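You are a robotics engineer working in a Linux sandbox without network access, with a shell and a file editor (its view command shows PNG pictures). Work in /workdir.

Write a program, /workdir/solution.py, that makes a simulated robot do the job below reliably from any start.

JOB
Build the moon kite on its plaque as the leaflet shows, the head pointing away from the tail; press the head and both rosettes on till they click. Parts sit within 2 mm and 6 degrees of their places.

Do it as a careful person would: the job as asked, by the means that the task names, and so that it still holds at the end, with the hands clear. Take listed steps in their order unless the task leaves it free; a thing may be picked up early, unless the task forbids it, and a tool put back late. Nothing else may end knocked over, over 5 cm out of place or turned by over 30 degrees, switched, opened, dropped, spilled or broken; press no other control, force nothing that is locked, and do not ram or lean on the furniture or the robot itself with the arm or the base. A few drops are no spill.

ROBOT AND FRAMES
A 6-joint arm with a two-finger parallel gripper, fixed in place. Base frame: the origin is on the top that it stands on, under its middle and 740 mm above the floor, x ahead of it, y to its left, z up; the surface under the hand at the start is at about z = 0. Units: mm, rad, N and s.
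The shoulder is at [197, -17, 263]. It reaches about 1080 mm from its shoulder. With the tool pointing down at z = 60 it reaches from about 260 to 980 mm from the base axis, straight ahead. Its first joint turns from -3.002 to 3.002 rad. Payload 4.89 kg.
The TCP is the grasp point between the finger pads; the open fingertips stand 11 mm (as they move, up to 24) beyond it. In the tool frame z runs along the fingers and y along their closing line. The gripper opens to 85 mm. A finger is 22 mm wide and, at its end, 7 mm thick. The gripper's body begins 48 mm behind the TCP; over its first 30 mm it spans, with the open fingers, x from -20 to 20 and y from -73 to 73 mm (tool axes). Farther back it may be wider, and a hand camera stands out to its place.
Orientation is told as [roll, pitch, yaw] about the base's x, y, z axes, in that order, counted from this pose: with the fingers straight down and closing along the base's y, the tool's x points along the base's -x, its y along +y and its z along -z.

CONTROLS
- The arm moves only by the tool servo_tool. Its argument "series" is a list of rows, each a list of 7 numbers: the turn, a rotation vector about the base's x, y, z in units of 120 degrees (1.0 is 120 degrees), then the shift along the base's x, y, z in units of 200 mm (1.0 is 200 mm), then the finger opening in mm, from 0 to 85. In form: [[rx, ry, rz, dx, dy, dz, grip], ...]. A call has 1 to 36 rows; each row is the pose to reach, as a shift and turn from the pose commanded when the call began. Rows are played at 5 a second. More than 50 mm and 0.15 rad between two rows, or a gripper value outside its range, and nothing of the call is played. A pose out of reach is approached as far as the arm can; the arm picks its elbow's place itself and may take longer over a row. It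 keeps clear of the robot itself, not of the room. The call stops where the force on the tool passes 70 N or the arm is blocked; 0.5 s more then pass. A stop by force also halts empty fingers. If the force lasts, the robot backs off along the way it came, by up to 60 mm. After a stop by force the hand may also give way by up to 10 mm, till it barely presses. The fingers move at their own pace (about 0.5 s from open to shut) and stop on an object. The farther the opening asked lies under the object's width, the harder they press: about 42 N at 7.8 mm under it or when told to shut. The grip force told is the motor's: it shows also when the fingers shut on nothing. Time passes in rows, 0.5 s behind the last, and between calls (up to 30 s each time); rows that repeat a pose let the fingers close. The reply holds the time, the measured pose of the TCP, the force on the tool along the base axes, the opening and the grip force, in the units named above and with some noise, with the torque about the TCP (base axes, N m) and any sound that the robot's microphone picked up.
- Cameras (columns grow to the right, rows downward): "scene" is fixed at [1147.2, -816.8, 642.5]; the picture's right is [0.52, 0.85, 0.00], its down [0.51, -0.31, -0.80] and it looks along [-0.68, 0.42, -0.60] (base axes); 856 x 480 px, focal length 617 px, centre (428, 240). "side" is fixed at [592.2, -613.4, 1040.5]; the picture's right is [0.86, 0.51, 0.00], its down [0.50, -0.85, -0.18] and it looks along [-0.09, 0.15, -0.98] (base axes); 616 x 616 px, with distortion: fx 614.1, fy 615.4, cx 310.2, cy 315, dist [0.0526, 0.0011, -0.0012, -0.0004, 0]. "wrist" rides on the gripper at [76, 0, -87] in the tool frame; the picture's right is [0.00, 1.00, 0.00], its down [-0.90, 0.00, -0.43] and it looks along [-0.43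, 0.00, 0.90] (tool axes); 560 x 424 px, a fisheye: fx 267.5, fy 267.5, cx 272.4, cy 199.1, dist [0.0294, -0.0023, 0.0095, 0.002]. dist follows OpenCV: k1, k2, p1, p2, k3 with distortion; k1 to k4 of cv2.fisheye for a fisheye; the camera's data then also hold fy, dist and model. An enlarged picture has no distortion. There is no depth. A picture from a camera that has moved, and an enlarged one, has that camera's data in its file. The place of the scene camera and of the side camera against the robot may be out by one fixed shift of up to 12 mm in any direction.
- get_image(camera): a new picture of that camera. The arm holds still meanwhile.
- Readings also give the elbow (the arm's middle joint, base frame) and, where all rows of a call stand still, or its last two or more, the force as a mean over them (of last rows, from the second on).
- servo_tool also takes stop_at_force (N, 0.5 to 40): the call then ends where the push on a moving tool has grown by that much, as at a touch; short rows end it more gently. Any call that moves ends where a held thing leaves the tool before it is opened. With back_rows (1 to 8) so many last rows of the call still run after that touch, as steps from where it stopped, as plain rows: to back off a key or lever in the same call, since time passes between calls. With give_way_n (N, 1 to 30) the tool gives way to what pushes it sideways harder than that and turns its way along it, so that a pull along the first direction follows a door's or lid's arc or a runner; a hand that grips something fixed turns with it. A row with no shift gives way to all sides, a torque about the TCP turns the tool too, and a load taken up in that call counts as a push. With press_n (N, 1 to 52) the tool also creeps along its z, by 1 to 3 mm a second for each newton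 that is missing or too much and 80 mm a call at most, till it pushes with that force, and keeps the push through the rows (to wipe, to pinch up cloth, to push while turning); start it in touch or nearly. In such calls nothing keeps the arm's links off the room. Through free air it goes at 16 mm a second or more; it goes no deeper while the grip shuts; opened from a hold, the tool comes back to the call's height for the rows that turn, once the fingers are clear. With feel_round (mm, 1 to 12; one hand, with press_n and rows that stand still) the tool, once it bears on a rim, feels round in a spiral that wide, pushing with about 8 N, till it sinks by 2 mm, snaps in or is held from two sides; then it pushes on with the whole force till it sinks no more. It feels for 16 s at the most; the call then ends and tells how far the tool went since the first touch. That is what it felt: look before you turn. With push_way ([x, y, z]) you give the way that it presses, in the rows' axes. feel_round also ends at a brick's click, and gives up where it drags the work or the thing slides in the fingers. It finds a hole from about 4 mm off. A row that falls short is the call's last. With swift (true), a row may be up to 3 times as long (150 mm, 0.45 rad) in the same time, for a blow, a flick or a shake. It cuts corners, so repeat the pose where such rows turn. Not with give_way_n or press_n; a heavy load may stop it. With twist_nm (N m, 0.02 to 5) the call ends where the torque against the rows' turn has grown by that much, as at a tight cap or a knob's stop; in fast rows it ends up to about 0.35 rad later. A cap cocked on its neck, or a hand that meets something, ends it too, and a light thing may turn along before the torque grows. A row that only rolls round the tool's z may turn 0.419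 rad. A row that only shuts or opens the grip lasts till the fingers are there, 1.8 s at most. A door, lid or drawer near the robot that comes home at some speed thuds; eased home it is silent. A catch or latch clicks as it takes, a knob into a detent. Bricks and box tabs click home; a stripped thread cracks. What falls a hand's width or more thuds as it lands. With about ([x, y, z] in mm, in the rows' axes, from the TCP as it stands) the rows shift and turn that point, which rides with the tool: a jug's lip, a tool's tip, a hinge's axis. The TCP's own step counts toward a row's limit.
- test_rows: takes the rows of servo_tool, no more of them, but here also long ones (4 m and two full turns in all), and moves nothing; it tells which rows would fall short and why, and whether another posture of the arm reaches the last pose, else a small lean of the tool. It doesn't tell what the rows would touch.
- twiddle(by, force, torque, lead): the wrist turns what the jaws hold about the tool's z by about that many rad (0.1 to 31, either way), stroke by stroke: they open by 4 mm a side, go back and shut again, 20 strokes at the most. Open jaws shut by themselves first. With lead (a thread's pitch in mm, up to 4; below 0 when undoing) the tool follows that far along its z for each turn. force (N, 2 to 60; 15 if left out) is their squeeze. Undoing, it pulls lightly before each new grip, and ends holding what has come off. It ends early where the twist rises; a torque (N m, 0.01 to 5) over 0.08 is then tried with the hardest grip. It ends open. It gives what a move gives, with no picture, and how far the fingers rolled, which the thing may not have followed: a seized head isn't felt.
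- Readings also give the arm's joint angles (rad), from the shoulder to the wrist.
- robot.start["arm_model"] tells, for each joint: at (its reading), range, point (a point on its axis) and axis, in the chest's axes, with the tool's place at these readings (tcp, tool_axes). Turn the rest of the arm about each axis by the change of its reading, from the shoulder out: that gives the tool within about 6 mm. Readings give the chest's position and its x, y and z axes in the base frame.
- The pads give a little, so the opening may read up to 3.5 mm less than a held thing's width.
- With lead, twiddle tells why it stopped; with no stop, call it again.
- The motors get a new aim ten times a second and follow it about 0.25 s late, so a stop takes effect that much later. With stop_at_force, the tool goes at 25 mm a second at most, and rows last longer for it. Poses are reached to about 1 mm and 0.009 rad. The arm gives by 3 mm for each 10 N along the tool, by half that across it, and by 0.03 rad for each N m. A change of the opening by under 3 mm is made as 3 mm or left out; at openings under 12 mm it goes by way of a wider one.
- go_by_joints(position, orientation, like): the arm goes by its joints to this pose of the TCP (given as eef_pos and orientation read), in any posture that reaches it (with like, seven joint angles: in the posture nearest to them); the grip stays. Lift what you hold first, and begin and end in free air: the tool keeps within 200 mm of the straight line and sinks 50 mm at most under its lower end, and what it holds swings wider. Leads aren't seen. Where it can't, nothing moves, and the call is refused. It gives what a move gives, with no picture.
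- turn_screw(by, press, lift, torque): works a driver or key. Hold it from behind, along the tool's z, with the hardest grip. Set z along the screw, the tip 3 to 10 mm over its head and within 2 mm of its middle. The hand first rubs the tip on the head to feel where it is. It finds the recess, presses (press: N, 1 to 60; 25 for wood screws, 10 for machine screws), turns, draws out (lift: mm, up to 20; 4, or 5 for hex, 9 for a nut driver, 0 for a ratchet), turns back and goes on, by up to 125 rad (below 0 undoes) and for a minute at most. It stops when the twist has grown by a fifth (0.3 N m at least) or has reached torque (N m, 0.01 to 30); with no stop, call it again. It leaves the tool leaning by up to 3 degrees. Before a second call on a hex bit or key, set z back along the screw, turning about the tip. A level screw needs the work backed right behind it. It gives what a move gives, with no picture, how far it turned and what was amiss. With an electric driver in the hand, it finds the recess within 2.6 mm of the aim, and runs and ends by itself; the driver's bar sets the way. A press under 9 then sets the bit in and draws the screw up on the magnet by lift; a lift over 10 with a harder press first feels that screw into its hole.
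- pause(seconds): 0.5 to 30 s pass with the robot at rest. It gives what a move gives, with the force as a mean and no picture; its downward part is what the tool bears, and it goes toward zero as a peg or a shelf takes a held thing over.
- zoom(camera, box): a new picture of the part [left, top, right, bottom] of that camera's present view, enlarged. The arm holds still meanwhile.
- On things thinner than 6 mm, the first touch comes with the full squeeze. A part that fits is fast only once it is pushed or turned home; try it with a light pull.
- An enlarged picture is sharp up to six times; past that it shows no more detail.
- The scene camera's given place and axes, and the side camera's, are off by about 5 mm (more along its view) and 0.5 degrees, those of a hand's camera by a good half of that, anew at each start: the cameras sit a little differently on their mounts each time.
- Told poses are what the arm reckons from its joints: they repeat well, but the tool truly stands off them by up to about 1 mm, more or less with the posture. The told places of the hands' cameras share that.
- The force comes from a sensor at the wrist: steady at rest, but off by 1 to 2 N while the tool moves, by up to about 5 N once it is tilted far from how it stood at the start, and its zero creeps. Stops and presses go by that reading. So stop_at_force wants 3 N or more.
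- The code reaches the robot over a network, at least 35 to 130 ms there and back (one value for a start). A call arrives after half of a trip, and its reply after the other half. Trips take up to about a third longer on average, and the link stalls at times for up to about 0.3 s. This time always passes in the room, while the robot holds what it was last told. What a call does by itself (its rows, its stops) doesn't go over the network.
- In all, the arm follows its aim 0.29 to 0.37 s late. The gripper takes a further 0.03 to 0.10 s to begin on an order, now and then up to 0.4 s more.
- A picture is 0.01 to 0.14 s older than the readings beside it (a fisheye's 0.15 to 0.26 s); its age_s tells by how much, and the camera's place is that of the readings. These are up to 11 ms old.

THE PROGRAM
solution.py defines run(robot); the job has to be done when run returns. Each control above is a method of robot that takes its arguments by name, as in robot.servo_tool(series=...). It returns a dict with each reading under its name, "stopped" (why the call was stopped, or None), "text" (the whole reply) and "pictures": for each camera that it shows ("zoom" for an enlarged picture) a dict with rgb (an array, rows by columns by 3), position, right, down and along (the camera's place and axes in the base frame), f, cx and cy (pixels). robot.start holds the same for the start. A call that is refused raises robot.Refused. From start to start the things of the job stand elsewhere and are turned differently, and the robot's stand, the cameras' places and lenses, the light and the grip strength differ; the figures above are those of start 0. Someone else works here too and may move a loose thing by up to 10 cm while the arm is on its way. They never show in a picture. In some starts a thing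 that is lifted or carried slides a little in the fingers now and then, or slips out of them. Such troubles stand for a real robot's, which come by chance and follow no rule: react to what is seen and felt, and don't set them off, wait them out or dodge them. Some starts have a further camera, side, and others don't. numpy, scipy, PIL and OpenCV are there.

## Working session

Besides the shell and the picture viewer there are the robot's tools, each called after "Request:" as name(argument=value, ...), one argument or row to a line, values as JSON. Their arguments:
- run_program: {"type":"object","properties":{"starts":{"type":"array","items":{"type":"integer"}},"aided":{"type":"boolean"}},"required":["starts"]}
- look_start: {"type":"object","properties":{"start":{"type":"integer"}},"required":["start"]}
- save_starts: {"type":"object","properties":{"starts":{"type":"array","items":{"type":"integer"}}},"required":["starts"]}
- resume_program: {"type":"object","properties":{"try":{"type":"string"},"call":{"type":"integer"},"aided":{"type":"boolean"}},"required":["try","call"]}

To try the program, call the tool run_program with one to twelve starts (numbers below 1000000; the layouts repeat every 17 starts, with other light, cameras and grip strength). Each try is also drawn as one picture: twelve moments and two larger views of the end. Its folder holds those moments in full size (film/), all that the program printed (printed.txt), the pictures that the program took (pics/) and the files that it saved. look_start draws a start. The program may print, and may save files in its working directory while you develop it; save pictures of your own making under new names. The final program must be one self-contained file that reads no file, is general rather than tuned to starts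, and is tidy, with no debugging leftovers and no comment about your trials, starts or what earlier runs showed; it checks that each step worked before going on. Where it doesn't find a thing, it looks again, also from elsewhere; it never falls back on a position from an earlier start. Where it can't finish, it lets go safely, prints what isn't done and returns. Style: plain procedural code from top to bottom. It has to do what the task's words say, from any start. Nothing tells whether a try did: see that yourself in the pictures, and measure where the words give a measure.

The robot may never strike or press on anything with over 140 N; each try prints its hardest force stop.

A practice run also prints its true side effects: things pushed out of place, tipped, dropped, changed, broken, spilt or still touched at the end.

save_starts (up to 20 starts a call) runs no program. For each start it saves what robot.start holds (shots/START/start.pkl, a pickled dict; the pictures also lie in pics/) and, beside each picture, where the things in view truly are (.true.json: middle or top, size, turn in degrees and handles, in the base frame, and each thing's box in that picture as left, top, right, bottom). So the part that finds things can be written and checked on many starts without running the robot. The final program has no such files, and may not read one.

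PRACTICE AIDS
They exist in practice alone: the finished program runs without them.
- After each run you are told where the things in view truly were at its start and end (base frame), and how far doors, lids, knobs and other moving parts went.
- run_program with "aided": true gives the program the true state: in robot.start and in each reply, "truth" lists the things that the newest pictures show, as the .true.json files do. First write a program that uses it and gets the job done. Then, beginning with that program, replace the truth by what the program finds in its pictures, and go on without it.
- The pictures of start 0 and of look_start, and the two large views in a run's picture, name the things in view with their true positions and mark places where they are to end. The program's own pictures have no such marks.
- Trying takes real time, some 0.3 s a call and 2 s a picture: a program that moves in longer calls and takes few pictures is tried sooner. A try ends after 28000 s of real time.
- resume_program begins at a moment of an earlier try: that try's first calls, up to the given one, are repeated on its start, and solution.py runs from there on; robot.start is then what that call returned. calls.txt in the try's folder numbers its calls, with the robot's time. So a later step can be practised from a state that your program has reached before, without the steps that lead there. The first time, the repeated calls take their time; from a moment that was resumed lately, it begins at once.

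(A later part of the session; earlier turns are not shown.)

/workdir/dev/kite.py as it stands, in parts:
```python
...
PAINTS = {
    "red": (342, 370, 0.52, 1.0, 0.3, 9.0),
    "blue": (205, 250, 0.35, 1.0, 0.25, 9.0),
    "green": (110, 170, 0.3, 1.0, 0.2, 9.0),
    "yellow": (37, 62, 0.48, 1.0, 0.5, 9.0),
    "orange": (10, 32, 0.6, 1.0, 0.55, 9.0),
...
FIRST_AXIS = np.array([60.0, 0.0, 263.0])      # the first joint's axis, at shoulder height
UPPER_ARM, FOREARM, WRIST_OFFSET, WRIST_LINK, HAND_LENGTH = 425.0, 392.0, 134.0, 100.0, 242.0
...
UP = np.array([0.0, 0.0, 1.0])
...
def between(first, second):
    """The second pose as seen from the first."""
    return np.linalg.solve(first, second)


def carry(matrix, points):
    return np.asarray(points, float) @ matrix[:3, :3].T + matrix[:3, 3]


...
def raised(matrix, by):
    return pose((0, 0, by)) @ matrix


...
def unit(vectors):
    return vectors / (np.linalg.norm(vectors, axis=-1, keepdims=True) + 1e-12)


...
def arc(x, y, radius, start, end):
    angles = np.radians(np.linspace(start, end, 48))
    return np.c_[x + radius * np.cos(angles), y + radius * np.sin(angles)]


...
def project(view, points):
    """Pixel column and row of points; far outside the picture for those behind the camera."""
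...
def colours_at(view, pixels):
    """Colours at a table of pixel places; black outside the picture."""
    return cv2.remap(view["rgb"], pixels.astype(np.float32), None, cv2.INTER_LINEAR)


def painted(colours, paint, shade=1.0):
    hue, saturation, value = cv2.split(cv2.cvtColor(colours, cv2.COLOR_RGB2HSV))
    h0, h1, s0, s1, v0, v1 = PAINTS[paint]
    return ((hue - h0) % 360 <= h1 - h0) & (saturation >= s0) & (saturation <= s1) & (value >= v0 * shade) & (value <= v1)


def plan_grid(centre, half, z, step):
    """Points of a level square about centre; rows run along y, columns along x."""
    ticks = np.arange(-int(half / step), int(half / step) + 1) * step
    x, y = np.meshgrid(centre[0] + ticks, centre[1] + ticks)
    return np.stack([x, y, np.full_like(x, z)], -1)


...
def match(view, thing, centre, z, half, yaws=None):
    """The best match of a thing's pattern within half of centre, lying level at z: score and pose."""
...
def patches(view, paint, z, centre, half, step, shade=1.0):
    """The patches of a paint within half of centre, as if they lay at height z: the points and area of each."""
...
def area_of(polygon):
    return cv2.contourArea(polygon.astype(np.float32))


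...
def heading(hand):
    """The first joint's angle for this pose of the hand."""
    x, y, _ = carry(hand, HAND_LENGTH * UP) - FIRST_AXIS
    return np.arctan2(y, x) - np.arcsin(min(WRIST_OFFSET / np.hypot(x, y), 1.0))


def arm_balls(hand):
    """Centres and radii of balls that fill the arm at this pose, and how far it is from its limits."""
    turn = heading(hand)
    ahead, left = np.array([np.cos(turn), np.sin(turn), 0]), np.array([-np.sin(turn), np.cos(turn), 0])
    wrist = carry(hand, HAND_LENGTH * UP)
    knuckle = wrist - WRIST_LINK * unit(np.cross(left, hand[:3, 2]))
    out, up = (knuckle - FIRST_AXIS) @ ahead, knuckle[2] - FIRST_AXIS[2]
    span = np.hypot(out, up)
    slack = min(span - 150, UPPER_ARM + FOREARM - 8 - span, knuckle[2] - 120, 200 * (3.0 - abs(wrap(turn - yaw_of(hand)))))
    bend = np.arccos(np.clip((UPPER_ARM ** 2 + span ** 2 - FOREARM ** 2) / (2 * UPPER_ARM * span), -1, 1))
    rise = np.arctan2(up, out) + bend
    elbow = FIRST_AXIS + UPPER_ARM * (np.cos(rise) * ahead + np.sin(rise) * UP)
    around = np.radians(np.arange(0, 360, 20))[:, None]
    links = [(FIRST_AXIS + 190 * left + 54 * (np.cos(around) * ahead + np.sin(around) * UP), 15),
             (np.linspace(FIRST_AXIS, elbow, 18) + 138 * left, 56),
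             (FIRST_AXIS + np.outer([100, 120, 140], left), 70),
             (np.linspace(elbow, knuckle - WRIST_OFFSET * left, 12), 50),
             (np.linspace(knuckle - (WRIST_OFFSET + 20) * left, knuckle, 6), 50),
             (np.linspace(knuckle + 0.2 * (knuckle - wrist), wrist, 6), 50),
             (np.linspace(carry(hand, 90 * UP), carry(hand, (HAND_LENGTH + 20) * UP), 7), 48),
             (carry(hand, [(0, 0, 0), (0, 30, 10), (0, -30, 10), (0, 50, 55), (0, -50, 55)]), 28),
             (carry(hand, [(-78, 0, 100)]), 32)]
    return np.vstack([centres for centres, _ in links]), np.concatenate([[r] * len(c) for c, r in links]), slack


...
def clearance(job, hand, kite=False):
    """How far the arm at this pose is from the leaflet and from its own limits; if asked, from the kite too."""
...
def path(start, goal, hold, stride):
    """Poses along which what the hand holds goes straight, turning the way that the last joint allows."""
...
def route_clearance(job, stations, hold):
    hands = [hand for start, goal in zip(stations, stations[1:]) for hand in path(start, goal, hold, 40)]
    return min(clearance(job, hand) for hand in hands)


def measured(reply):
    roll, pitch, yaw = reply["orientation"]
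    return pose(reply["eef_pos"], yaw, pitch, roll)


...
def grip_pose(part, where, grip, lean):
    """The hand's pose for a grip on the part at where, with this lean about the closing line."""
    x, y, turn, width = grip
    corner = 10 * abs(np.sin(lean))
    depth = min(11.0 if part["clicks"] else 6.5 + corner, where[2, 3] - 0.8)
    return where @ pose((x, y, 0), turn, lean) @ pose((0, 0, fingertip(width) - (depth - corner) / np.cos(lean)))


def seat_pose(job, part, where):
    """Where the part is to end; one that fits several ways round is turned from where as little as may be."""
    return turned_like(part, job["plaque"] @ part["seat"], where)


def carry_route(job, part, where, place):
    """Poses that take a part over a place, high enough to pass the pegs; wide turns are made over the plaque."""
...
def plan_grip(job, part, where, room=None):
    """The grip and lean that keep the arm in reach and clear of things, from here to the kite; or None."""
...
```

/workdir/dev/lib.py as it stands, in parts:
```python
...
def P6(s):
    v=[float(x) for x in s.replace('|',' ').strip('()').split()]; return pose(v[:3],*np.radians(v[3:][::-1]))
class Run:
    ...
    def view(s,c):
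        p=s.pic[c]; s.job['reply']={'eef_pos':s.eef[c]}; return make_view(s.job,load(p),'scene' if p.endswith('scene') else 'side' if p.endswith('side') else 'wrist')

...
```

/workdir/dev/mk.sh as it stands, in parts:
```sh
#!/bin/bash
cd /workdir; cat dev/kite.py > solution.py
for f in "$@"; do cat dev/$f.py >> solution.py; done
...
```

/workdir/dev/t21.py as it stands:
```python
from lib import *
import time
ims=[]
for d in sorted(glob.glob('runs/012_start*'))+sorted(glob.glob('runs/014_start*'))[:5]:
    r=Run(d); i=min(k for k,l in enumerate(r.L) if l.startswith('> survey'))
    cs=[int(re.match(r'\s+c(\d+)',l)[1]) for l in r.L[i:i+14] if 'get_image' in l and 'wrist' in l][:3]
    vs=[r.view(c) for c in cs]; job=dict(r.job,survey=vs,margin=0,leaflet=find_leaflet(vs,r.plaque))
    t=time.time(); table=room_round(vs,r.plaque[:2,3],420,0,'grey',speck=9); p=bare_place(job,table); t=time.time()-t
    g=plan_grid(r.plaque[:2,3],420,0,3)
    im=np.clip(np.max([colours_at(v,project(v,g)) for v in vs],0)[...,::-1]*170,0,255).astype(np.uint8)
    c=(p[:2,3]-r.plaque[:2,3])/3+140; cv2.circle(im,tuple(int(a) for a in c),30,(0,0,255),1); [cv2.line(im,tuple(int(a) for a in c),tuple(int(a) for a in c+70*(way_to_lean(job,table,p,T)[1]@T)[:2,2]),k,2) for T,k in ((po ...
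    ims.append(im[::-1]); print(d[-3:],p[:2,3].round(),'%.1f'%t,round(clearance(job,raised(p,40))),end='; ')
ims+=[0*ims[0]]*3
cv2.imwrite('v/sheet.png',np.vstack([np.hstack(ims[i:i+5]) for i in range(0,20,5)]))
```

Request:
run_program(
  starts=[113,114,115,116,122,110],
)

```text
start 113: the program ran to its end; ended at 597 s after 424 calls; force stops 0; side effects: none; picture: runs/017_start113/film.png
truly, at the start (base frame, mm): kite plaque middle [549.0, -331.0, 26.0], turned -2.0 degrees; crescent tail middle [277.0, -302.0, 21.0], turned 2.0 degrees; kite wing middle [267.0, -407.0, 21.0], turned 1.0 degrees; humming bow middle [790.0, -437.0, 21.0], turned 2.0 degrees; waist piece middle [790.0, -367.0, 21.0], turned 92.0 degrees; rosette middle [751.0, -297.0, 7.0], turned -8.0 degrees; rosette middle [702.0, -526.0, 7.0], turned -176.0 degrees; kite head middle [919.0, -400.0, 7.0], turned 110.0 degrees; leaflet middle [476.0, -42.0, 133.0], turned 7.0 degrees
truly, at the end (base frame, mm): kite plaque middle [549.0, -331.0, 26.0], turned -2.0 degrees; crescent tail middle [547.0, -390.0, 33.0], turned -2.0 degrees; kite wing middle [550.0, -307.0, 33.0], turned -2.0 degrees; humming bow middle [551.0, -257.0, 33.0], turned -2.0 degrees; waist piece middle [548.0, -362.0, 39.0], turned 178.0 degrees; rosette middle [550.0, -313.0, 49.0], turned -5.0 degrees; rosette middle [547.0, -411.0, 49.0], turned -178.0 degrees; kite head middle [552.0, -239.0, 43.0], turned -1.0 degrees; leaflet middle [476.0, -42.0, 133.0], turned 7.0 degrees
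The kite is built.
n: fetch 13, put_on False 6, descents 8, survey 4, press_home 1, snaps 3, stops 7, leant 0, lost 0 {' snap'}
sg+g+g+g |r[110.51 -14.57]g |r[ 68.83 -128.26]g+sRppg |r[10.97 21.38]g |r[18.21 22.71]g+g+g |h[111.05  1.67]sg |h[79.88 -5.19]sRp~?Rppg+

start 114: the program ran to its end; ended at 1126 s after 782 calls; force stops 0; side effects: none; picture: runs/017_start114/film.png
truly, at the start (base frame, mm): kite plaque middle [496.0, -322.0, 26.0], turned -84.0 degrees; crescent tail middle [236.0, -288.0, 21.0], turned -3.0 degrees; kite wing middle [230.0, -416.0, 21.0], turned -2.0 degrees; humming bow middle [740.0, -437.0, 21.0], turned 2.0 degrees; waist piece middle [740.0, -367.0, 21.0], turned 92.0 degrees; rosette middle [885.0, -251.0, 7.0], turned 178.0 degrees; rosette middle [803.0, -512.0, 7.0], turned 160.0 degrees; kite head middle [743.0, -499.0, 7.0], turned -95.0 degrees; leaflet middle [502.0, -32.0, 133.0], turned -4.0 degrees
truly, at the end (base frame, mm): kite plaque middle [495.0, -323.0, 26.0], turned -84.0 degrees; crescent tail middle [437.0, -328.0, 33.0], turned -84.0 degrees; kite wing middle [519.0, -320.0, 33.0], turned -85.0 degrees; humming bow middle [570.0, -315.0, 33.0], turned -84.0 degrees; waist piece middle [465.0, -325.0, 39.0], turned 96.0 degrees; rosette middle [513.0, -321.0, 49.0], turned -122.0 degrees; rosette middle [416.0, -331.0, 49.0], turned -76.0 degrees; kite head middle [588.0, -313.0, 43.0], turned -84.0 degrees; leaflet middle [502.0, -32.0, 133.0], turned -4.0 degrees
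The kite is built.
n: fetch 13, put_on False 6, descents 8, survey 7, press_home 1, snaps 3, stops 34, leant 0, lost 0 {' snap'}
sg+g+g+g |r[54.84 11.88]g |r[ -3.97 -20.57]sRpppg+sR~xdxd~xdxsRppg |r[127.48 51.48]g |r[56.47 31.6 ]sRpppg+g+g |h[ 0.01 84.07]XXsXXXXRxdpg |h[58.21 22.32]XXXXsXXXXRxdpg+

start 115: the program ran to its end; ended at 876 s after 563 calls; force stops 0; side effects: none; picture: runs/017_start115/film.png
truly, at the start (base frame, mm): kite plaque middle [526.0, -325.0, 26.0], turned 0.0 degrees; crescent tail middle [280.0, -299.0, 21.0], turned 4.0 degrees; kite wing middle [280.0, -416.0, 21.0], turned -2.0 degrees; humming bow middle [790.0, -437.0, 21.0], turned 2.0 degrees; waist piece middle [790.0, -367.0, 21.0], turned 92.0 degrees; rosette middle [500.0, -535.0, 7.0], turned 109.0 degrees; rosette middle [859.0, -310.0, 7.0], turned -32.0 degrees; kite head middle [716.0, -527.0, 7.0], turned 166.0 degrees; leaflet middle [500.0, -24.0, 133.0], turned 0.0 degrees
truly, at the end (base frame, mm): kite plaque middle [526.0, -325.0, 26.0], turned 0.0 degrees; crescent tail middle [526.0, -383.0, 33.0], turned 0.0 degrees; kite wing middle [526.0, -301.0, 33.0], turned 0.0 degrees; humming bow middle [790.0, -437.0, 21.0], turned 2.0 degrees; waist piece middle [526.0, -356.0, 39.0], turned -180.0 degrees; rosette middle [526.0, -405.0, 49.0], turned -42.0 degrees; rosette middle [930.0, -218.0, 12.0], turned 19.0 degrees; kite head middle [716.0, -527.0, 7.0], turned 166.0 degrees; leaflet middle [500.0, -24.0, 133.0], turned 0.0 degrees
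Stopped: the rosette was not found, or could not be gripped. Not on the kite: rosette, bow, head
n: fetch 9, put_on False 4, descents 4, survey 9, press_home 0, snaps 1, stops 13, leant 0, lost 0 {' snap'}
sg+g+g+g~ |r[ 59.33 -63.58]g |r[ -28.59 -129.2 ]sRpp~ppg+sRpppg |r[59.94 28.91]sRpppg |r[59.51 28.03]sRpp~?R?sRR?sRR?sRR?sRR?

start 116: the program ran to its end; ended at 577 s after 392 calls; force stops 0; side effects: none; picture: runs/017_start116/film.png
truly, at the start (base frame, mm): kite plaque middle [539.0, -337.0, 26.0], turned -2.0 degrees; crescent tail middle [281.0, -312.0, 21.0], turned 7.0 degrees; kite wing middle [280.0, -416.0, 21.0], turned -2.0 degrees; humming bow middle [790.0, -437.0, 21.0], turned 2.0 degrees; waist piece middle [791.0, -360.0, 21.0], turned 92.0 degrees; rosette middle [736.0, -308.0, 7.0], turned 87.0 degrees; rosette middle [727.0, -225.0, 7.0], turned -167.0 degrees; kite head middle [777.0, -235.0, 7.0], turned -10.0 degrees
truly, at the end (base frame, mm): kite plaque middle [538.0, -337.0, 26.0], turned -2.0 degrees; crescent tail middle [537.0, -396.0, 33.0], turned -2.0 degrees; kite wing middle [539.0, -313.0, 33.0], turned -2.0 degrees; humming bow middle [541.0, -262.0, 33.0], turned -2.0 degrees; waist piece middle [537.0, -368.0, 39.0], turned 179.0 degrees; rosette middle [536.0, -417.0, 49.0], turned 88.0 degrees; rosette middle [539.0, -319.0, 49.0], turned -169.0 degrees; kite head middle [541.0, -244.0, 43.0], turned -2.0 degrees; leaflet middle [494.0, -62.0, 133.0], turned -7.0 degrees
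The kite is built.
n: fetch 13, put_on False 6, descents 8, survey 2, press_home 0, snaps 3, stops 6, leant 0, lost 0 {' snap'}
sg+g+g+g |r[ 69.08 -40.63]g |r[ -0.02 -80.11]g+g |r[-0.06 17.92]g |r[11.39 24.74]g+g+g |h[151.88 93.72]sRpxdxdxdppg |h[ 96.92 -142.97]g+

start 122: the program ran to its end; ended at 685 s after 454 calls; force stops 0; side effects: none; picture: runs/017_start122/film.png
truly, at the start (base frame, mm): kite plaque middle [560.0, -323.0, 26.0], turned -179.0 degrees; crescent tail middle [280.0, -258.0, 21.0], turned 8.0 degrees; kite wing middle [280.0, -366.0, 21.0], turned -2.0 degrees; humming bow middle [790.0, -387.0, 21.0], turned 2.0 degrees; waist piece middle [790.0, -305.0, 21.0], turned 92.0 degrees; rosette middle [776.0, -493.0, 7.0], turned -88.0 degrees; rosette middle [748.0, -118.0, 7.0], turned -67.0 degrees; kite head middle [927.0, -371.0, 7.0], turned 131.0 degrees; leaflet middle [463.0, -73.0, 133.0], turned 1.0 degrees
truly, at the end (base frame, mm): kite plaque middle [560.0, -323.0, 26.0], turned -179.0 degrees; crescent tail middle [560.0, -265.0, 33.0], turned -179.0 degrees; kite wing middle [560.0, -347.0, 33.0], turned -180.0 degrees; humming bow middle [560.0, -398.0, 33.0], turned -179.0 degrees; waist piece middle [560.0, -292.0, 39.0], turned -180.0 degrees; rosette middle [560.0, -341.0, 49.0], turned -15.0 degrees; rosette middle [559.0, -243.0, 49.0], turned -67.0 degrees; kite head middle [561.0, -416.0, 43.0], turned -180.0 degrees; leaflet middle [472.0, -80.0, 133.0], turned 2.0 degrees
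The kite is built.
n: fetch 13, put_on False 6, descents 7, survey 4, press_home 0, snaps 3, stops 10, leant 3, lost 0 {' snap'}
sg+g+g+g |r[-68.5  1.58]g |r[-20.87 -55.2 ]XXg+sXXRxdxdpg |r[138.8 140.03]g |r[26.7 41.3]sRp~pg+g+g |h[-58.43  7.7 ]sg |h[-75.31 10.53]g+

start 110: the program ran to its end; ended at 1540 s after 993 calls; force stops 0; side effects: none; picture: runs/017_start110/film.png
truly, at the start (base frame, mm): kite plaque middle [548.0, -279.0, 26.0], turned 3.0 degrees; crescent tail middle [281.0, -237.0, 21.0], turned 8.0 degrees; kite wing middle [280.0, -366.0, 21.0], turned -2.0 degrees; humming bow middle [790.0, -387.0, 21.0], turned 2.0 degrees; waist piece middle [790.0, -317.0, 21.0], turned 92.0 degrees; rosette middle [762.0, -483.0, 7.0], turned 98.0 degrees; rosette middle [431.0, -457.0, 7.0], turned 92.0 degrees; kite head middle [791.0, -178.0, 7.0], turned 76.0 degrees; leaflet middle [482.0, 4.0, 133.0], turned -2.0 degrees
truly, at the end (base frame, mm): kite plaque middle [549.0, -277.0, 26.0], turned 2.0 degrees; crescent tail middle [552.0, -335.0, 33.0], turned 2.0 degrees; kite wing middle [547.0, -252.0, 33.0], turned 2.0 degrees; humming bow middle [546.0, -202.0, 33.0], turned 3.0 degrees; waist piece middle [550.0, -308.0, 39.0], turned 3.0 degrees; rosette middle [552.0, -357.0, 49.0], turned 98.0 degrees; rosette middle [548.0, -259.0, 49.0], turned 9.0 degrees; kite head middle [602.0, -295.0, 27.0], turned 62.0 degrees; leaflet middle [484.0, 4.0, 133.0], turned -3.0 degrees
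Stopped: the head was not found, or could not be gripped. Not on the kite: head
n: fetch 14, put_on False 7, descents 6, survey 9, press_home 0, snaps 2, stops 19, leant 0, lost 0 {' snap'}
sg+g+g+g |r[ -26.89 -100.38]g |r[-19.63 -94.57]g+sRppg |r[ 50.45 -157.57]sRppg |r[-1.27 6.6 ]g+g~sg+g |h[150.36 51.3 ]g |h[-0.06 0.2 ]sR~xdxdxdxRxdxdxdxsRxdxdxdxRxdxdxdxsRxdxdxdxRxdxdxdxsRxdxdxdxRxdxdxdxsRxdxdxdx
```

```bash
cd /workdir; grep -n -B6 -A1 "leant" runs/017_start122/log.txt | cut -c1-330; grep "< find_leaflet" runs/017_start122/log.txt; grep -n -E "> put_right|< look_down|< plan_pinch|< pinch|STOP" runs/017_start110/log.txt | cut -c1-200 | sed -n '/head/,$p' | head -24;  grep -n -E "> put_right|< look_down|< plan_pinch|< pinch|STOP" runs/017_start116/log.txt | cut -c1-200 | sed -n '/head/,$p' | head -40
```

```text
510-  c232 servo_tool 8 {'stop_at_force': 4} t352 [608.5, -307.4, 45.4] [-0.002, -0.004, -1.672] F [-0.2, 0.4, 0.6]  g 28.8 0.0 
511-  c233 servo_tool 6  t354 [608.5, -307.4, 45.3] [0.002, 0.005, -1.672] F [0.2, 0.5, 1.2]  g 23.6 39.6 
512-  c234 servo_tool 6  t356 [608.3, -307.3, 106.8] [0.002, 0.005, -1.672] F [0.1, 0.5, -0.2]  g 23.6 40.1 
513-< pinch True cpu 0.0
514-> lay_down
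515-  c235 servo_tool 15  t360 [359.2, -523.8, 106.2] [0.003, 0.002, -1.278] F [0.9, 0.8, 0.3]  g 23.6 38.7 
516:  c236 servo_tool 2  t361 [359.8, -523.5, 64.1] [0.003, 0.0, -1.278] F [0.4, 0.8, 1.1]  g 23.6 39.5 the upper arm leant on something, up to 4 N
517-  c237 servo_tool 1  t362 [359.4, -523.4, 63.7] [0.003, 0.002, -1.278] F [0.1, 0.7, 0.7]  g 23.6 39.2 
518:  c238 servo_tool 12 {'stop_at_force': 4} t365 [359.4, -523.4, 25.4] [0.003, 0.002, -1.278] F [-0.4, 0.5, 1.9] STOP stopped in row 12: the force on the tool changed by as much  g 23.6 38.7 the upper arm leant on something, up to 8 N
519-  c239 servo_tool 1  t366 [359.6, -523.3, 26.4] [0.003, 0.002, -1.278] F [-0.9, -0.1, 1.3]  g 23.6 39.1 
--
674-< shows_print False cpu 0.0
675-> plan_pinch
676-< plan_pinch ['(343.45 -560.08 38.35 | 0.00 0.00 -54.00)', 14.1, 27.1] cpu 0.0
677-> pinch
678-  c314 servo_tool 16  t470 [344.0, -559.8, 98.8] [-0.004, 0.002, -0.939] F [-0.8, 0.3, 0.7]  g 27.2 0.1 
679-  c315 servo_tool 3  t471 [343.2, -559.9, 63.6] [-0.004, 0.002, -0.939] F [-0.5, 0.3, 1.2]  g 27.2 0.1 
680:  c316 servo_tool 8 {'stop_at_force': 4} t473 [343.1, -559.9, 38.8] [-0.004, 0.002, -0.939] F [0.2, 0.0, 1.4]  g 27.2 0.1 the upper arm leant on something, up to 5 N
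681-  c317 servo_tool 6  t476 [343.2, -559.9, 38.7] [-0.004, 0.002, -0.941] F [0.0, 0.4, 0.9]  g 13.6 40.7 
< find_leaflet (462.66 -169.13 0.00 | 62.00 0.00 0.80) cpu 0.8
< find_leaflet (462.25 -168.20 0.00 | 62.00 0.00 1.15) cpu 0.8
939:> put_right head (0, 84, 50)
947:< look_down ['..', '(598.56 -296.83 34.00 | 0.00 0.00 0.00)', '..'] cpu 0.1
949:< plan_pinch ['(596.22 -291.75 61.31 | 0.00 0.00 -72.00)', 28.81, 34.81] cpu 0.1
954:  c394 servo_tool 7  t600 [595.8, -293.3, 65.6] [-0.002, -0.012, -1.258] F [-1.9, 1.4, 7.9] STOP stopped in row 7: the held thing left the tool; the commande g 10.3 0.6 
957:< pinch False cpu 0.0
963:< look_down ['..', '(592.53 -297.42 34.00 | 0.00 0.00 0.00)', '..'] cpu 0.1
967:  c403 servo_tool 8 {'stop_at_force': 4} t612 [595.3, -296.4, 68.6] [0.002, 0.004, -1.11] F [-1.0, 0.8, 0.4] STOP stopped in row 6: the force on the tool changed by as much a g 0.0 28.2 
977:< look_down ['..', '(592.23 -296.63 34.00 | 0.00 0.00 0.00)', '..'] cpu 0.1
979:< plan_pinch ['(591.23 -294.40 61.15 | 0.00 0.00 -18.00)', 30.31, 43.31] cpu 0.1
987:< pinch False cpu 0.0
993:< look_down ['..', '(589.66 -297.62 34.00 | 0.00 0.00 0.00)', '..'] cpu 0.1
997:  c423 servo_tool 8 {'stop_at_force': 4} t642 [592.4, -296.3, 57.2] [0.002, -0.003, -1.244] F [-0.1, 0.0, 0.6] STOP stopped in row 8: the force on the tool changed by as much a g 0.0 29.1 
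1007:< look_down ['..', '(592.15 -296.44 34.00 | 0.00 0.00 0.00)', '..'] cpu 0.1
1009:< plan_pinch ['(598.65 -294.92 59.47 | 0.00 0.00 42.00)', 43.97, 56.97] cpu 0.1
1017:< pinch False cpu 0.0
1023:< look_down ['..', '(591.77 -295.89 34.00 | 0.00 0.00 0.00)', '..'] cpu 0.1
1027:  c443 servo_tool 8 {'stop_at_force': 4} t677 [594.4, -294.3, 57.3] [-0.002, 0.002, -1.106] F [-0.5, 0.3, -0.3] STOP stopped in row 8: the force on the tool changed by as much a g 0.0 30.5 
1037:< look_down ['..', '(593.76 -295.67 34.00 | 0.00 0.00 0.00)', '..'] cpu 0.1
1039:< plan_pinch ['(600.93 -294.89 61.32 | 0.00 0.00 -6.00)', 28.73, 41.73] cpu 0.1
1047:< pinch False cpu 0.0
1049:> put_right head (0, 84, 50)
1057:< look_down ['..', '(593.97 -295.57 34.00 | 0.00 0.00 0.00)', '..'] cpu 0.1
1059:< plan_pinch ['(589.92 -292.93 61.42 | 0.00 0.00 -18.00)', 27.46, 40.46] cpu 0.1
1067:< pinch False cpu 0.0
631:> put_right head (0, 84, 50)
639:< look_down ['..', '(760.01 -229.95 14.00 | 0.00 0.00 0.00)', '..'] cpu 0.1
641:< plan_pinch ['(761.79 -234.38 25.43 | 0.00 0.00 -48.00)', 27.37, 40.37] cpu 0.1
649:< pinch True cpu 0.0
654:  c255 servo_tool 12 {'stop_at_force': 4} t359 [679.9, -537.2, 25.4] [-0.003, -0.004, -0.878] F [0.6, -0.1, 0.7] STOP stopped in row 12: the force on the tool changed by as much  g 27.6 42.5 
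665:< look_down ['..', '(677.45 -527.97 14.00 | 0.00 0.00 0.00)', '..'] cpu 0.1
669:< plan_pinch ['(689.77 -515.79 26.47 | 0.00 -30.00 -138.00)', 35.8, 48.8] cpu 0.0
679:< pinch False cpu 0.1
685:< look_down ['..', '(659.22 -539.51 14.00 | 0.00 0.00 0.00)', '..'] cpu 0.1
693:< look_down ['..', '(657.88 -538.84 14.00 | 0.00 0.00 0.00)', '..'] cpu 0.1
699:< plan_pinch ['(653.57 -543.07 38.27 | 0.00 0.00 -132.00)', 19.15, 32.15] cpu 0.0
707:< pinch False cpu 0.0
713:< look_down ['..', '(658.96 -539.94 14.00 | 0.00 0.00 0.00)', '..'] cpu 0.1
721:< look_down ['..', '(653.62 -540.55 14.00 | 0.00 0.00 0.00)', '..'] cpu 0.1
727:< plan_pinch ['(652.48 -542.68 38.36 | 0.00 0.00 -138.00)', 16.91, 29.91] cpu 0.0
735:< pinch False cpu 0.0
741:< look_down ['..', '(658.68 -539.27 14.00 | 0.00 0.00 0.00)', '..'] cpu 0.1
749:< look_down ['..', '(659.05 -539.25 14.00 | 0.00 0.00 0.00)', '..'] cpu 0.1
753:< plan_pinch ['(656.51 -534.80 25.53 | -0.00 -30.00 -36.00)', 43.9, 56.9] cpu 0.0
761:< pinch True cpu 0.0
766:  c321 servo_tool 12 {'stop_at_force': 4} t467 [666.2, -548.9, 22.9] [0.0, 0.96, -2.45] F [-0.7, -1.3, 1.5] STOP stopped in row 11: the force on the tool changed by as much  g 44.9 42.4 
777:< look_down ['..', '(684.59 -547.75 14.00 | 0.00 0.00 0.00)', '..'] cpu 0.1
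784:< plan_pinch ['(684.54 -547.68 38.35 | 0.00 0.00 -48.00)', 13.94, 26.94] cpu 0.0
791:< pinch True cpu 0.0
796:  c341 servo_tool 12 {'stop_at_force': 4} t503 [666.7, -547.8, 31.6] [0.784, 0.0, -0.876] F [0.2, -0.7, 0.9] STOP stopped in row 9: the force on the tool changed by as much a g 13.7 45.4 
807:< look_down ['..', '(670.12 -533.90 14.00 | 0.00 0.00 0.00)', '..'] cpu 0.1
877:  c379 servo_tool 9 {'stop_at_force': 8} t562 [541.6, -253.0, 70.8] [-0.002, -0.007, 1.145] F [0.4, 0.9, 0.4] STOP stopped in row 5: the force on the tool changed by as much a g 27.6 41.5 
```

```bash
cd /workdir; cat > dev/t28.py <<'E'
from lib import *
import matplotlib; matplotlib.use('Agg')
E
python3 -c "import matplotlib" 2>&1; cat > dev/t28.py <<'E'
from lib import *
def frame(hand):
    turn = heading(hand)
    ahead, left = np.array([np.cos(turn), np.sin(turn), 0]), np.array([-np.sin(turn), np.cos(turn), 0])
    wrist = carry(hand, HAND_LENGTH * UP)
    knuckle = wrist - WRIST_LINK * unit(np.cross(left, hand[:3, 2]))
    out, up = (knuckle - FIRST_AXIS) @ ahead, knuckle[2] - FIRST_AXIS[2]
    span = np.hypot(out, up)
    bend = np.arccos(np.clip((UPPER_ARM ** 2 + span ** 2 - FOREARM ** 2) / (2 * UPPER_ARM * span), -1, 1))
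    rise = np.arctan2(up, out) + bend
    return np.array([np.cos(rise)*ahead+np.sin(rise)*UP, np.sin(rise)*ahead-np.cos(rise)*UP, left])
rows=[]
for d in sorted(glob.glob('runs/0*_start*')):
    if not os.path.exists(d+'/log.txt') or d[5:8]<'007': continue
    L=open(d+'/log.txt').read().split('\n'); ls=[l for l in L if l.startswith('< find_leaflet (')]
    if not ls: continue
    lf=P6(ls[-1][15:].split(' cpu')[0]); edge_=carry(lf,np.vstack([np.c_[np.linspace(-210,210,211),np.full(211,300),np.zeros(211)],np.c_[np.full(75,-210),np.linspace(150,300,75),np.zeros(75)]]))
    touched=False
    for l in L:
        m=re.match(r'\s+c(\d+) servo_tool.* t\d+ (\[.*?\]) (\[.*?\])',l)
        if not m or touched: continue
        h=measured(dict(eef_pos=eval(m[2]),orientation=eval(m[3])))
        q=(edge_-FIRST_AXIS)@frame(h).T
        dist=np.hypot(np.hypot(np.minimum(q[:,0],0),q[:,1]),np.maximum(q[:,2]-138,0)); k=dist.argmin()
        t='leant' in l; touched=t
        if dist[k]<110 or t: rows.append((d[5:],int(m[1]),t,*q[k].round(),round(clearance(dict(leaflet=lf,margin=0),h))))
for r in rows:
    if r[2]: print(r[:3],np.array(r[3:]))
im=np.full((700,1400,3),255,np.uint8)
for r in rows:
    col=(0,0,255) if r[2] else (0,150,0) if r[3]<100 else (255,0,0) if r[3]<200 else (0,0,0)
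    cv2.circle(im,(int(r[4]*5)+50,700-int((r[5]-110)*5)),5 if r[2] else 2,col,-1)
    cv2.circle(im,(int(r[3]*1.5)+750,700-int((r[4])*5)),5 if r[2] else 2,col,-1)
cv2.circle(im,(50,700-28*5),56*5,(0,0,0),1)
for v in range(0,130,20): cv2.putText(im,str(v),(v*5+45,690),0,.4,(0,0,0)); cv2.putText(im,str(v+110),(5,700-v*5),0,.4,(0,0,0)); cv2.putText(im,str(v),(720,700-v*5),0,.4,(0,0,0))
for v in range(0,450,50): cv2.putText(im,str(v),(int(v*1.5)+745,690),0,.4,(0,0,0))
cv2.imwrite('v/sheet.png',im)
E
python3 dev/t28.py
```

```text
Traceback (most recent call last):
  File "<string>", line 1, in <module>
    import matplotlib
ModuleNotFoundError: No module named 'matplotlib'
('007_start3', 170, True) [179.  30.  59.  -5.]
('015_start113', 292, True) [ 65.  66. 178.  22.]
('017_start122', 236, True) [ 50.  69. 172.  20.]
```

View /workdir/v/sheet.png

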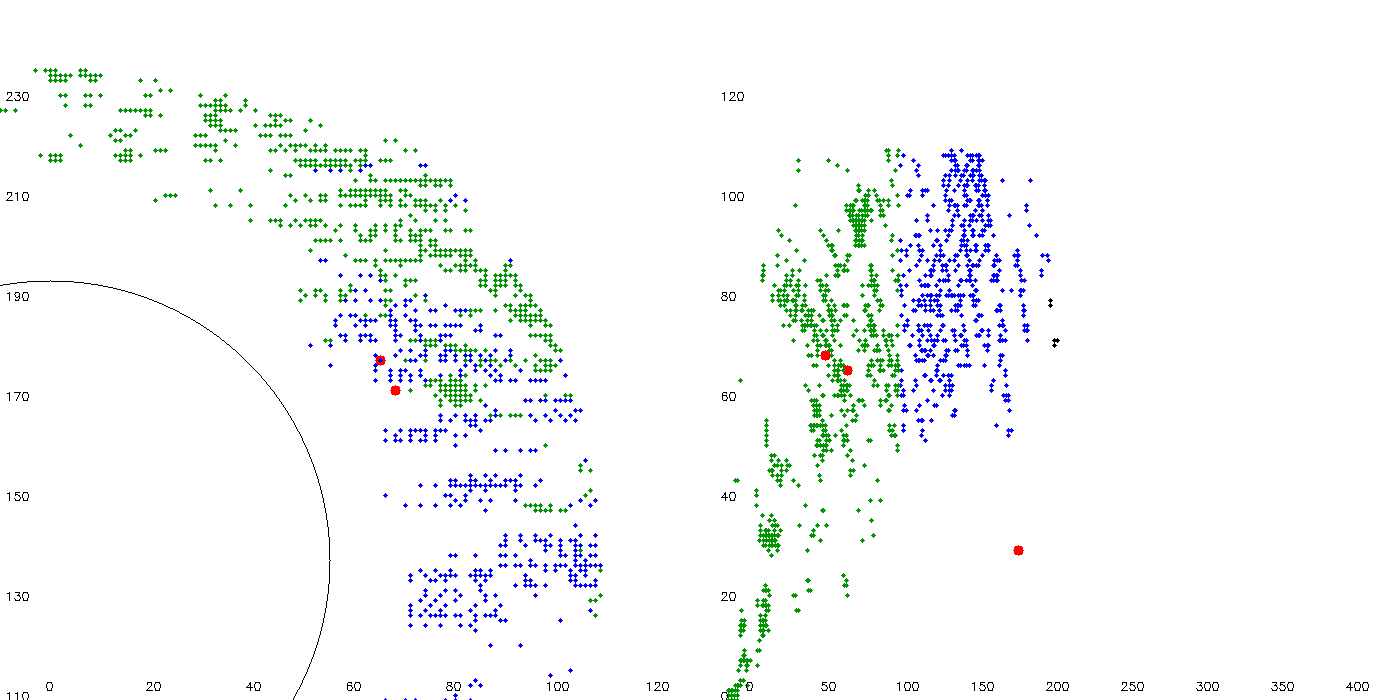

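```bash
cd /workdir; cat >> dev/t28.py <<'E'
import collections
R=np.array([r[3:6] for r in rows if not r[2]]); names=[r[0] for r in rows if not r[2]]
sel=(R[:,0]<95)&(R[:,1]<76)&(R[:,2]<208)
seen=set()
for n,q in zip(np.array(names)[sel],R[sel]):
    key=(n,tuple((q//5).astype(int)))
    if key not in seen: seen.add(key)
im=np.full((600,700,3),255,np.uint8)
for r in rows:
    if r[5]<215:
        col=(0,0,255) if r[2] else (0,0,0) if r[5]<185 else (255,0,0) if r[5]<198 else (0,170,0) if r[5]<208 else (200,200,200)
        cv2.circle(im,(int(r[3]*4)+100,600-int(r[4]*5)),5 if r[2] else 2,col,-1)
for v in range(0,150,20): cv2.putText(im,str(v),(v*4+95,590),0,.4,(0,0,0)); cv2.putText(im,str(v),(5,600-v*5),0,.4,(0,0,0))
cv2.imwrite('v/sheet.png',im)
E
python3 dev/t28.py >/dev/null; ls runs/017_start122/film | head -20
```

```text
00_0s.png
01_33s.png
02_60s.png
03_97s.png
04_142s.png
05_179s.png
06_249s.png
07_295s.png
08_409s.png
09_560s.png
10_623s.png
11_685s.png
```

View /workdir/v/sheet.png

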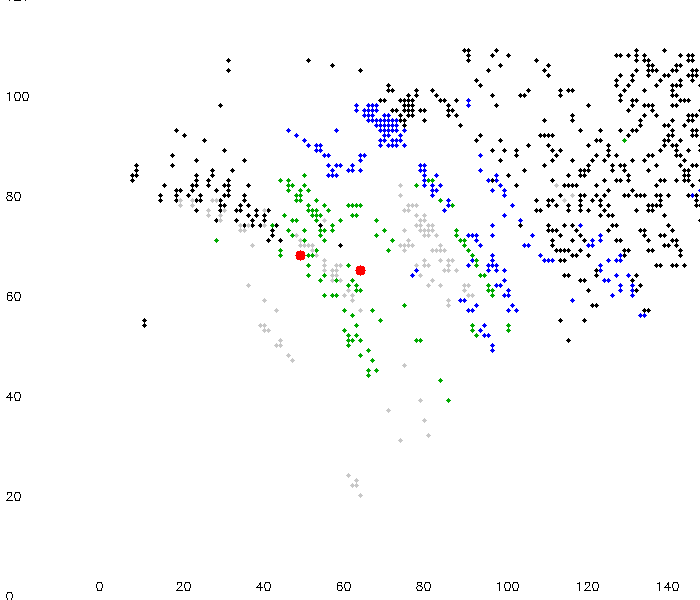

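```bash
cd /workdir; python3 - <<'E'
s=open('dev/kite.py').read()
def rep(a,b):
    global s
    assert s.count(a)==1,(s.count(a),a)
    s=s.replace(a,b)
rep('''    elbow = FIRST_AXIS + UPPER_ARM * (np.cos(rise) * ahead + np.sin(rise) * UP)
    around = np.radians(np.arange(0, 360, 20))[:, None]
    links = [(FIRST_AXIS + 190 * left + 54 * (np.cos(around) * ahead + np.sin(around) * UP), 15),
''','''    along, across = np.cos(rise) * ahead + np.sin(rise) * UP, np.sin(rise) * ahead - np.cos(rise) * UP
    elbow = FIRST_AXIS + UPPER_ARM * along
    ring = arc(0, 0, 1, 0, 360)[::2]
    links = [(FIRST_AXIS + 190 * left + 54 * ring @ [along, across], 15),
             (FIRST_AXIS + 180 * left + np.clip(78 * ring, -55, 55) @ [along, across], 15),
             (FIRST_AXIS + 160 * left + np.clip(78 * ring, -55, 55) @ [along, across], 15),
''')
open('dev/kite.py','w').write(s)
E
cat > dev/t29.py <<'E'
from lib import *
import kite, kite_v5
for d in sorted(glob.glob('runs/012_start*'))+sorted(glob.glob('runs/014_start*'))[:5]:
    r=Run(d); n=int(d.split('start')[1])%17
    lf=P6([l for l in r.L if l.startswith('< find_leaflet')][-1][15:].split(' cpu')[0]); job=dict(r.job,margin=0,leaflet=lf)
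    out=[]; name=None; seen=set()
    for l in r.L:
        if l.startswith('> fetch'): name=l.split()[2]; key=l
        if l.startswith('< fetch (') and key not in seen:
            seen.add(key); w=P6(l[8:].split(' cpu')[0]); part=THINGS[name]
            a,b=kite_v5.plan_grip(job,part,w),kite.plan_grip(job,part,w)
            def gap(p):
                h=grip_pose(part,w,*p); hold=between(h,w); pl=seat_pose(job,part,w)
                return min(clearance(job,h),clearance(job,raised(h,70)),route_clearance(job,[e@np.linalg.inv(hold) for e in carry_route(job,part,w,pl)+[pl]],hold))
            if b is None: out.append('%s NONE (old %d gap %d)'%(name,np.degrees(a[1]),gap(a)))
            elif a!=b or gap(b)<18: out.append('%s lean %d/%d gap %d -> %d/%d gap %d'%(name,np.degrees(a[0][2]),np.degrees(a[1]),gap(a),np.degrees(b[0][2]),np.degrees(b[1]),gap(b)))
    print(n,out)
E
python3 dev/t29.py; python3 dev/t21.py
```

```text
15 ['tail lean 0/0 gap 11 -> 0/0 gap 11', 'wing lean 0/0 gap 11 -> 0/0 gap 11', 'rosette lean 345/0 gap 17 -> 345/0 gap 17', 'bow lean 0/0 gap 15 -> 0/0 gap 15']
16 []
0 []
1 []
2 []
3 ['tail lean 0/0 gap 8 -> 0/8 gap 22', 'wing lean 0/8 gap 6 -> 0/14 gap 16', 'rosette lean 315/-8 gap 17 -> 315/-8 gap 17']
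4 []
5 []
6 ['head lean 66/14 gap 17 -> 66/14 gap 17']
7 []
8 ['tail lean 0/0 gap 5 -> 0/0 gap 5', 'wing lean 0/0 gap 6 -> 0/0 gap 6', 'rosette lean 29/29 gap 9 -> 315/0 gap 5', 'rosette lean 330/-8 gap 17 -> 330/-8 gap 17']
9 []
10 []
11 ['tail lean 0/8 gap 12 -> 0/14 gap 25', 'wing lean 0/14 gap 6 -> 0/14 gap 6']
12 ['rosette lean 330/-14 gap 17 -> 330/-14 gap 17']
13 ['tail lean 0/0 gap 15 -> 0/0 gap 15', 'wing lean 0/0 gap 16 -> 0/0 gap 16', 'rosette lean 345/0 gap 15 -> 345/0 gap 15']
14 []
100 [ 463. -528.] 2.7 13; 101 [ 406. -439.] 0.3 85; 102 [ 403. -581.] 0.2 86; 103 [ 439. -433.] 0.3 133; 104 [ 629. -584.] 0.2 104; 105 [ 419. -543.] 3.4 6; 106 [ 382. -555.] 0.3 86; 107 [ 580. -539.] 0.2 42; 108 [ 409. -569.] 0.3 120; 109 [ 645. -476.] 0.2 157; 110 [ 648. -499.] 2.9 10; 111 [ 429. -470.] 0.3 61; 112 [ 441. -529.] 0.2 37; 113 [ 849. -231.] 1.6 62; 114 [ 595. -523.] 0.3 32; 115 [ 786. -265.] 0.9 52; 116 [ 680. -557.] 0.4 23; 
```

```bash
cd /workdir; cat > dev/t30.py <<'E'
from lib import *
ims=[]
for d,rng in (('runs/017_start116',(250,345)),('runs/017_start110',(385,430))):
  r=Run(d)
  for i,l in enumerate(r.L):
    if l.startswith("< look_down ["):
        c=int(re.match(r'\s+c(\d+)',r.L[i-1])[1])
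        if not rng[0]<c<rng[1]: continue
        v=r.view(c); w=P6(l.split("'")[3]); g=plan_grid(w[:2,3],40,w[2,3],.3)
        col=colours_at(v,project(v,g)); im=np.clip(col[...,::-1]*170,0,255).astype(np.uint8).copy()
        m=painted(col,'orange',0.6).astype(np.uint8); cv2.drawContours(im,cv2.findContours(m,cv2.RETR_LIST,cv2.CHAIN_APPROX_NONE)[0],-1,(0,255,0),1)
        cv2.putText(im,str(c),(3,18),0,.6,(255,255,0),2); ims.append(im)
        hsv=cv2.cvtColor(col[120:147,120:147].copy(),cv2.COLOR_RGB2HSV).reshape(-1,3); print(c,np.percentile(hsv,[10,50,90],axis=0).T.round(2).tolist())
ims=ims[:15]; ims+=[0*ims[0]]*(15-len(ims))
cv2.imwrite('v/sheet.png',np.vstack([np.hstack(ims[i:i+5]) for i in range(0,15,5)]))
E
python3 dev/t30.py | cut -c1-40 >/dev/null; python3 - <<'E'
E
```

```text
(no output)
```

View /workdir/v/sheet.png

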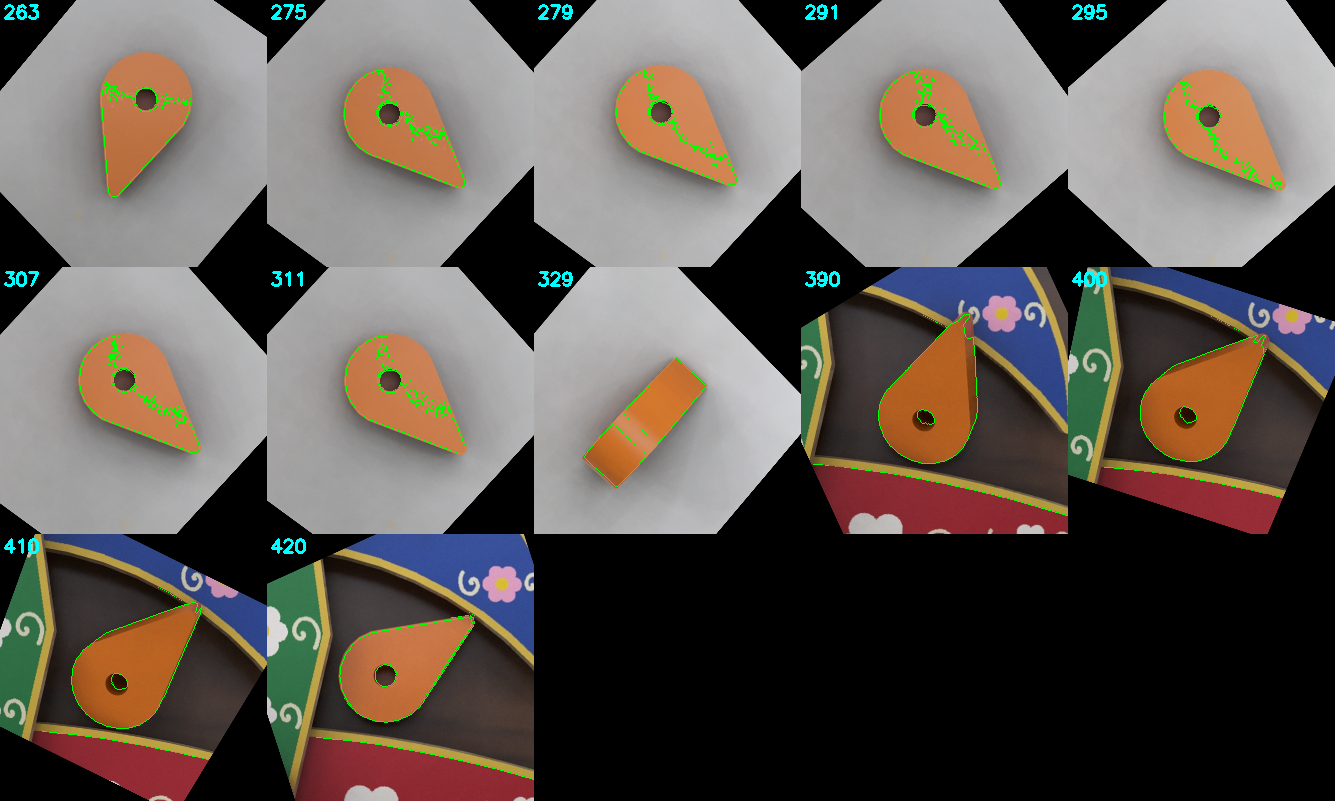

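```bash
cd /workdir; cat > dev/t31.py <<'E'
from lib import *
for d,c,paint in (('runs/017_start116',295,'orange'),('runs/017_start116',263,'orange'),('runs/017_start110',420,'orange'),('runs/015_start116',249,'pink'),('runs/015_start122',188,'pink')):
    r=Run(d); v=r.view(c); hsv=cv2.cvtColor(cv2.GaussianBlur(v['rgb'],(0,0),2),cv2.COLOR_RGB2HSV); h,w=hsv.shape[:2]
    x=hsv[h//2-60:h//2+60,w//2-60:w//2+60].reshape(-1,3); x=x[(x[:,1]>0.25)&(x[:,2]>0.7)]
    print(d,c,np.percentile(x,[3,50,97],axis=0).T.astype(float).round(2).tolist())
r=Run('runs/017_start116')
cs=[c for c in r.pic if c<22 and r.pic[c].endswith('zoom')]
for c in cs:
    v=r.view(c); hsv=cv2.cvtColor(cv2.GaussianBlur(v['rgb'],(0,0),2),cv2.COLOR_RGB2HSV).reshape(-1,3)
    x=hsv[(hsv[:,1]>0.3)&(hsv[:,2]>0.75)&(hsv[:,0]<60)]; print(c,len(x),np.percentile(x,[1,50,99],axis=0).T.astype(float).round(2).tolist())
E
python3 dev/t31.py
```

```text
runs/017_start116 295 [[23.76, 24.86, 25.25], [0.56, 0.6, 0.63], [1.0, 1.24, 1.24]]
runs/017_start116 263 [[22.16, 22.9, 23.29], [0.58, 0.63, 0.66], [0.99, 1.12, 1.15]]
runs/017_start110 420 [[21.87, 22.51, 23.22], [0.63, 0.69, 0.71], [0.85, 1.13, 1.19]]
runs/015_start116 249 [[326.55, 327.23, 332.42], [0.41, 0.43, 0.5], [0.82, 1.09, 1.12]]
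runs/015_start122 188 [[327.01, 327.94, 330.96], [0.43, 0.44, 0.49], [0.76, 0.91, 0.93]]
12 8741 [[1.07, 33.34, 55.11], [0.31, 0.4, 0.74], [0.75, 0.89, 1.18]]
14 17646 [[2.37, 33.36, 40.37], [0.32, 0.41, 0.58], [0.75, 0.87, 1.14]]
16 15547 [[29.0, 33.85, 53.1], [0.31, 0.42, 0.67], [0.75, 0.89, 1.23]]
18 11320 [[1.02, 45.76, 50.57], [0.3, 0.48, 0.66], [0.77, 1.06, 1.24]]
20 11936 [[2.79, 45.8, 49.11], [0.3, 0.5, 0.73], [0.76, 1.02, 1.22]]
```

```bash
cd /workdir; cat > dev/t32.py <<'E'
from lib import *
import kite
A=area_of(THINGS['head']['outline'])
for d in sorted(glob.glob('runs/012_start*'))+sorted(glob.glob('runs/017_start*')):
    r=Run(d); cs=[c for c in r.pic if r.pic[c].endswith('wrist')]; out=[]
    cs=cs[3:20:3]; vs=[r.view(c) for c in cs]
    for rng in ((10,32,0.6),(10,32,0.52),(10,30,0.5)):
        kite.PAINTS['orange']=(*rng,1.0,0.55,9.0)
        ar=[a/A for v in vs for p,a in patches(v,'orange',34,r.plaque[:2,3],115,1.5,0.6)]
        out.append('%d %.2f'%(sum(a>0.3 for a in ar),sum(ar)/len(vs)))
    print(d[5:],out)
E
python3 dev/t32.py
```

```text
012_start100 ['2 0.53', '5 1.34', '9 2.04']
012_start101 ['0 0.16', '7 1.42', '8 2.49']
012_start102 ['1 0.44', '5 1.86', '9 2.85']
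012_start103 ['3 0.50', '2 1.00', '7 2.14']
012_start104 ['2 0.66', '8 3.06', '16 5.05']
012_start105 ['1 0.42', '2 0.94', '4 1.02']
012_start106 ['2 0.45', '2 1.22', '3 1.06']
012_start107 ['1 0.48', '1 0.98', '2 0.79']
012_start108 ['1 0.33', '5 1.76', '9 3.16']
012_start109 ['1 0.26', '3 0.78', '5 1.16']
012_start110 ['2 0.48', '9 2.64', '11 4.09']
012_start111 ['2 0.45', '9 1.99', '10 3.31']
017_start110 ['1 0.22', '15 2.48', '18 3.89']
017_start113 ['1 0.34', '9 1.48', '11 2.27']
017_start114 ['0 0.09', '2 0.60', '2 0.59']
017_start115 ['2 0.66', '12 4.92', '16 6.53']
017_start116 ['1 0.42', '9 2.12', '12 3.24']
017_start122 ['0 0.12', '4 0.79', '5 0.84']
```

```bash
cd /workdir; python3 - <<'E'
s=open('dev/kite.py').read()
def rep(a,b):
    global s
    assert s.count(a)==1,(s.count(a),a)
    s=s.replace(a,b)
rep('''def painted(colours, paint, shade=1.0):
''','''def painted(colours, paint, shade=1.0):
    """Which colours are this paint; what is brighter than the table may be paled by glare."""
''')
rep('''    return ((hue - h0) % 360 <= h1 - h0) & (saturation >= s0) & (saturation <= s1) & (value >= v0 * shade) & (value <= v1)
''','''    return (((hue - h0) % 360 <= h1 - h0) & (saturation * np.maximum(value, 1) >= s0) & (saturation <= s1)
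            & (value >= v0 * shade) & (value <= v1))
''')
open('dev/kite.py','w').write(s)
E
cat > dev/t32.py <<'E'
from lib import *
import kite
A=area_of(THINGS['head']['outline']); SH=(0.6,0.8,1.0)
tot=np.zeros(3)
for d in sorted(glob.glob('runs/012_start*'))+sorted(glob.glob('runs/017_start*')):
    r=Run(d); cs=[c for c in r.pic if r.pic[c].endswith('wrist')]; out=[]
    cs=cs[3:20:3]; vs=[r.view(c) for c in cs]
    tot+=[sum(a/A>0.3 for v in vs for p,a in patches(v,'orange',34,r.plaque[:2,3],115,1.5,sh)) for sh in SH]
print(tot)
for d in sorted(glob.glob('runs/017_start*'))+sorted(glob.glob('runs/015_start*')):
  r=Run(d); out=[]
  for i,l in enumerate(r.L):
    if l.startswith('> look_down'): name=l.split()[2]
    if l.startswith("< look_down ["):
        c=int(re.match(r'\s+c(\d+)',r.L[i-1])[1]); v=r.view(c); w=P6(l.split("'")[3]); T=THINGS[name]
        a=[min(patches(v,T['pattern'][0][0],w[2,3],w[:2,3],40,.7,sh) or [(np.zeros((1,3)),0)],key=lambda e:np.linalg.norm(e[0].mean(0)-w[:3,3]))[1]/area_of(T['outline']) for sh in SH]
        if max(a)-min(a)>0.06 or min(a)<0.6: out.append('%s%d %.2f %.2f %.2f'%(name[0],c,*a))
  print(d[5:],out[:8])
E
python3 dev/t32.py
```

```text
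[23. 15. 12.]
017_start110 []
017_start113 ['h344 0.56 0.56 0.56', 'h381 0.59 0.59 0.59']
017_start114 ['h574 0.58 0.58 0.58', 'h584 0.58 0.58 0.58', 'h594 0.59 0.59 0.59', 'h611 0.59 0.59 0.59', 'h698 0.59 0.59 0.59', 'h708 0.59 0.59 0.59', 'h718 0.59 0.59 0.59', 'h735 0.58 0.58 0.58']
017_start115 []
017_start116 ['h349 0.59 0.59 0.59']
017_start122 []
015_start113 []
015_start114 ['h425 0.59 0.59 0.59']
015_start115 ['h561 0.69 0.66 0.62', 'h692 0.59 0.59 0.59']
015_start116 []
015_start117 []
015_start122 []
```

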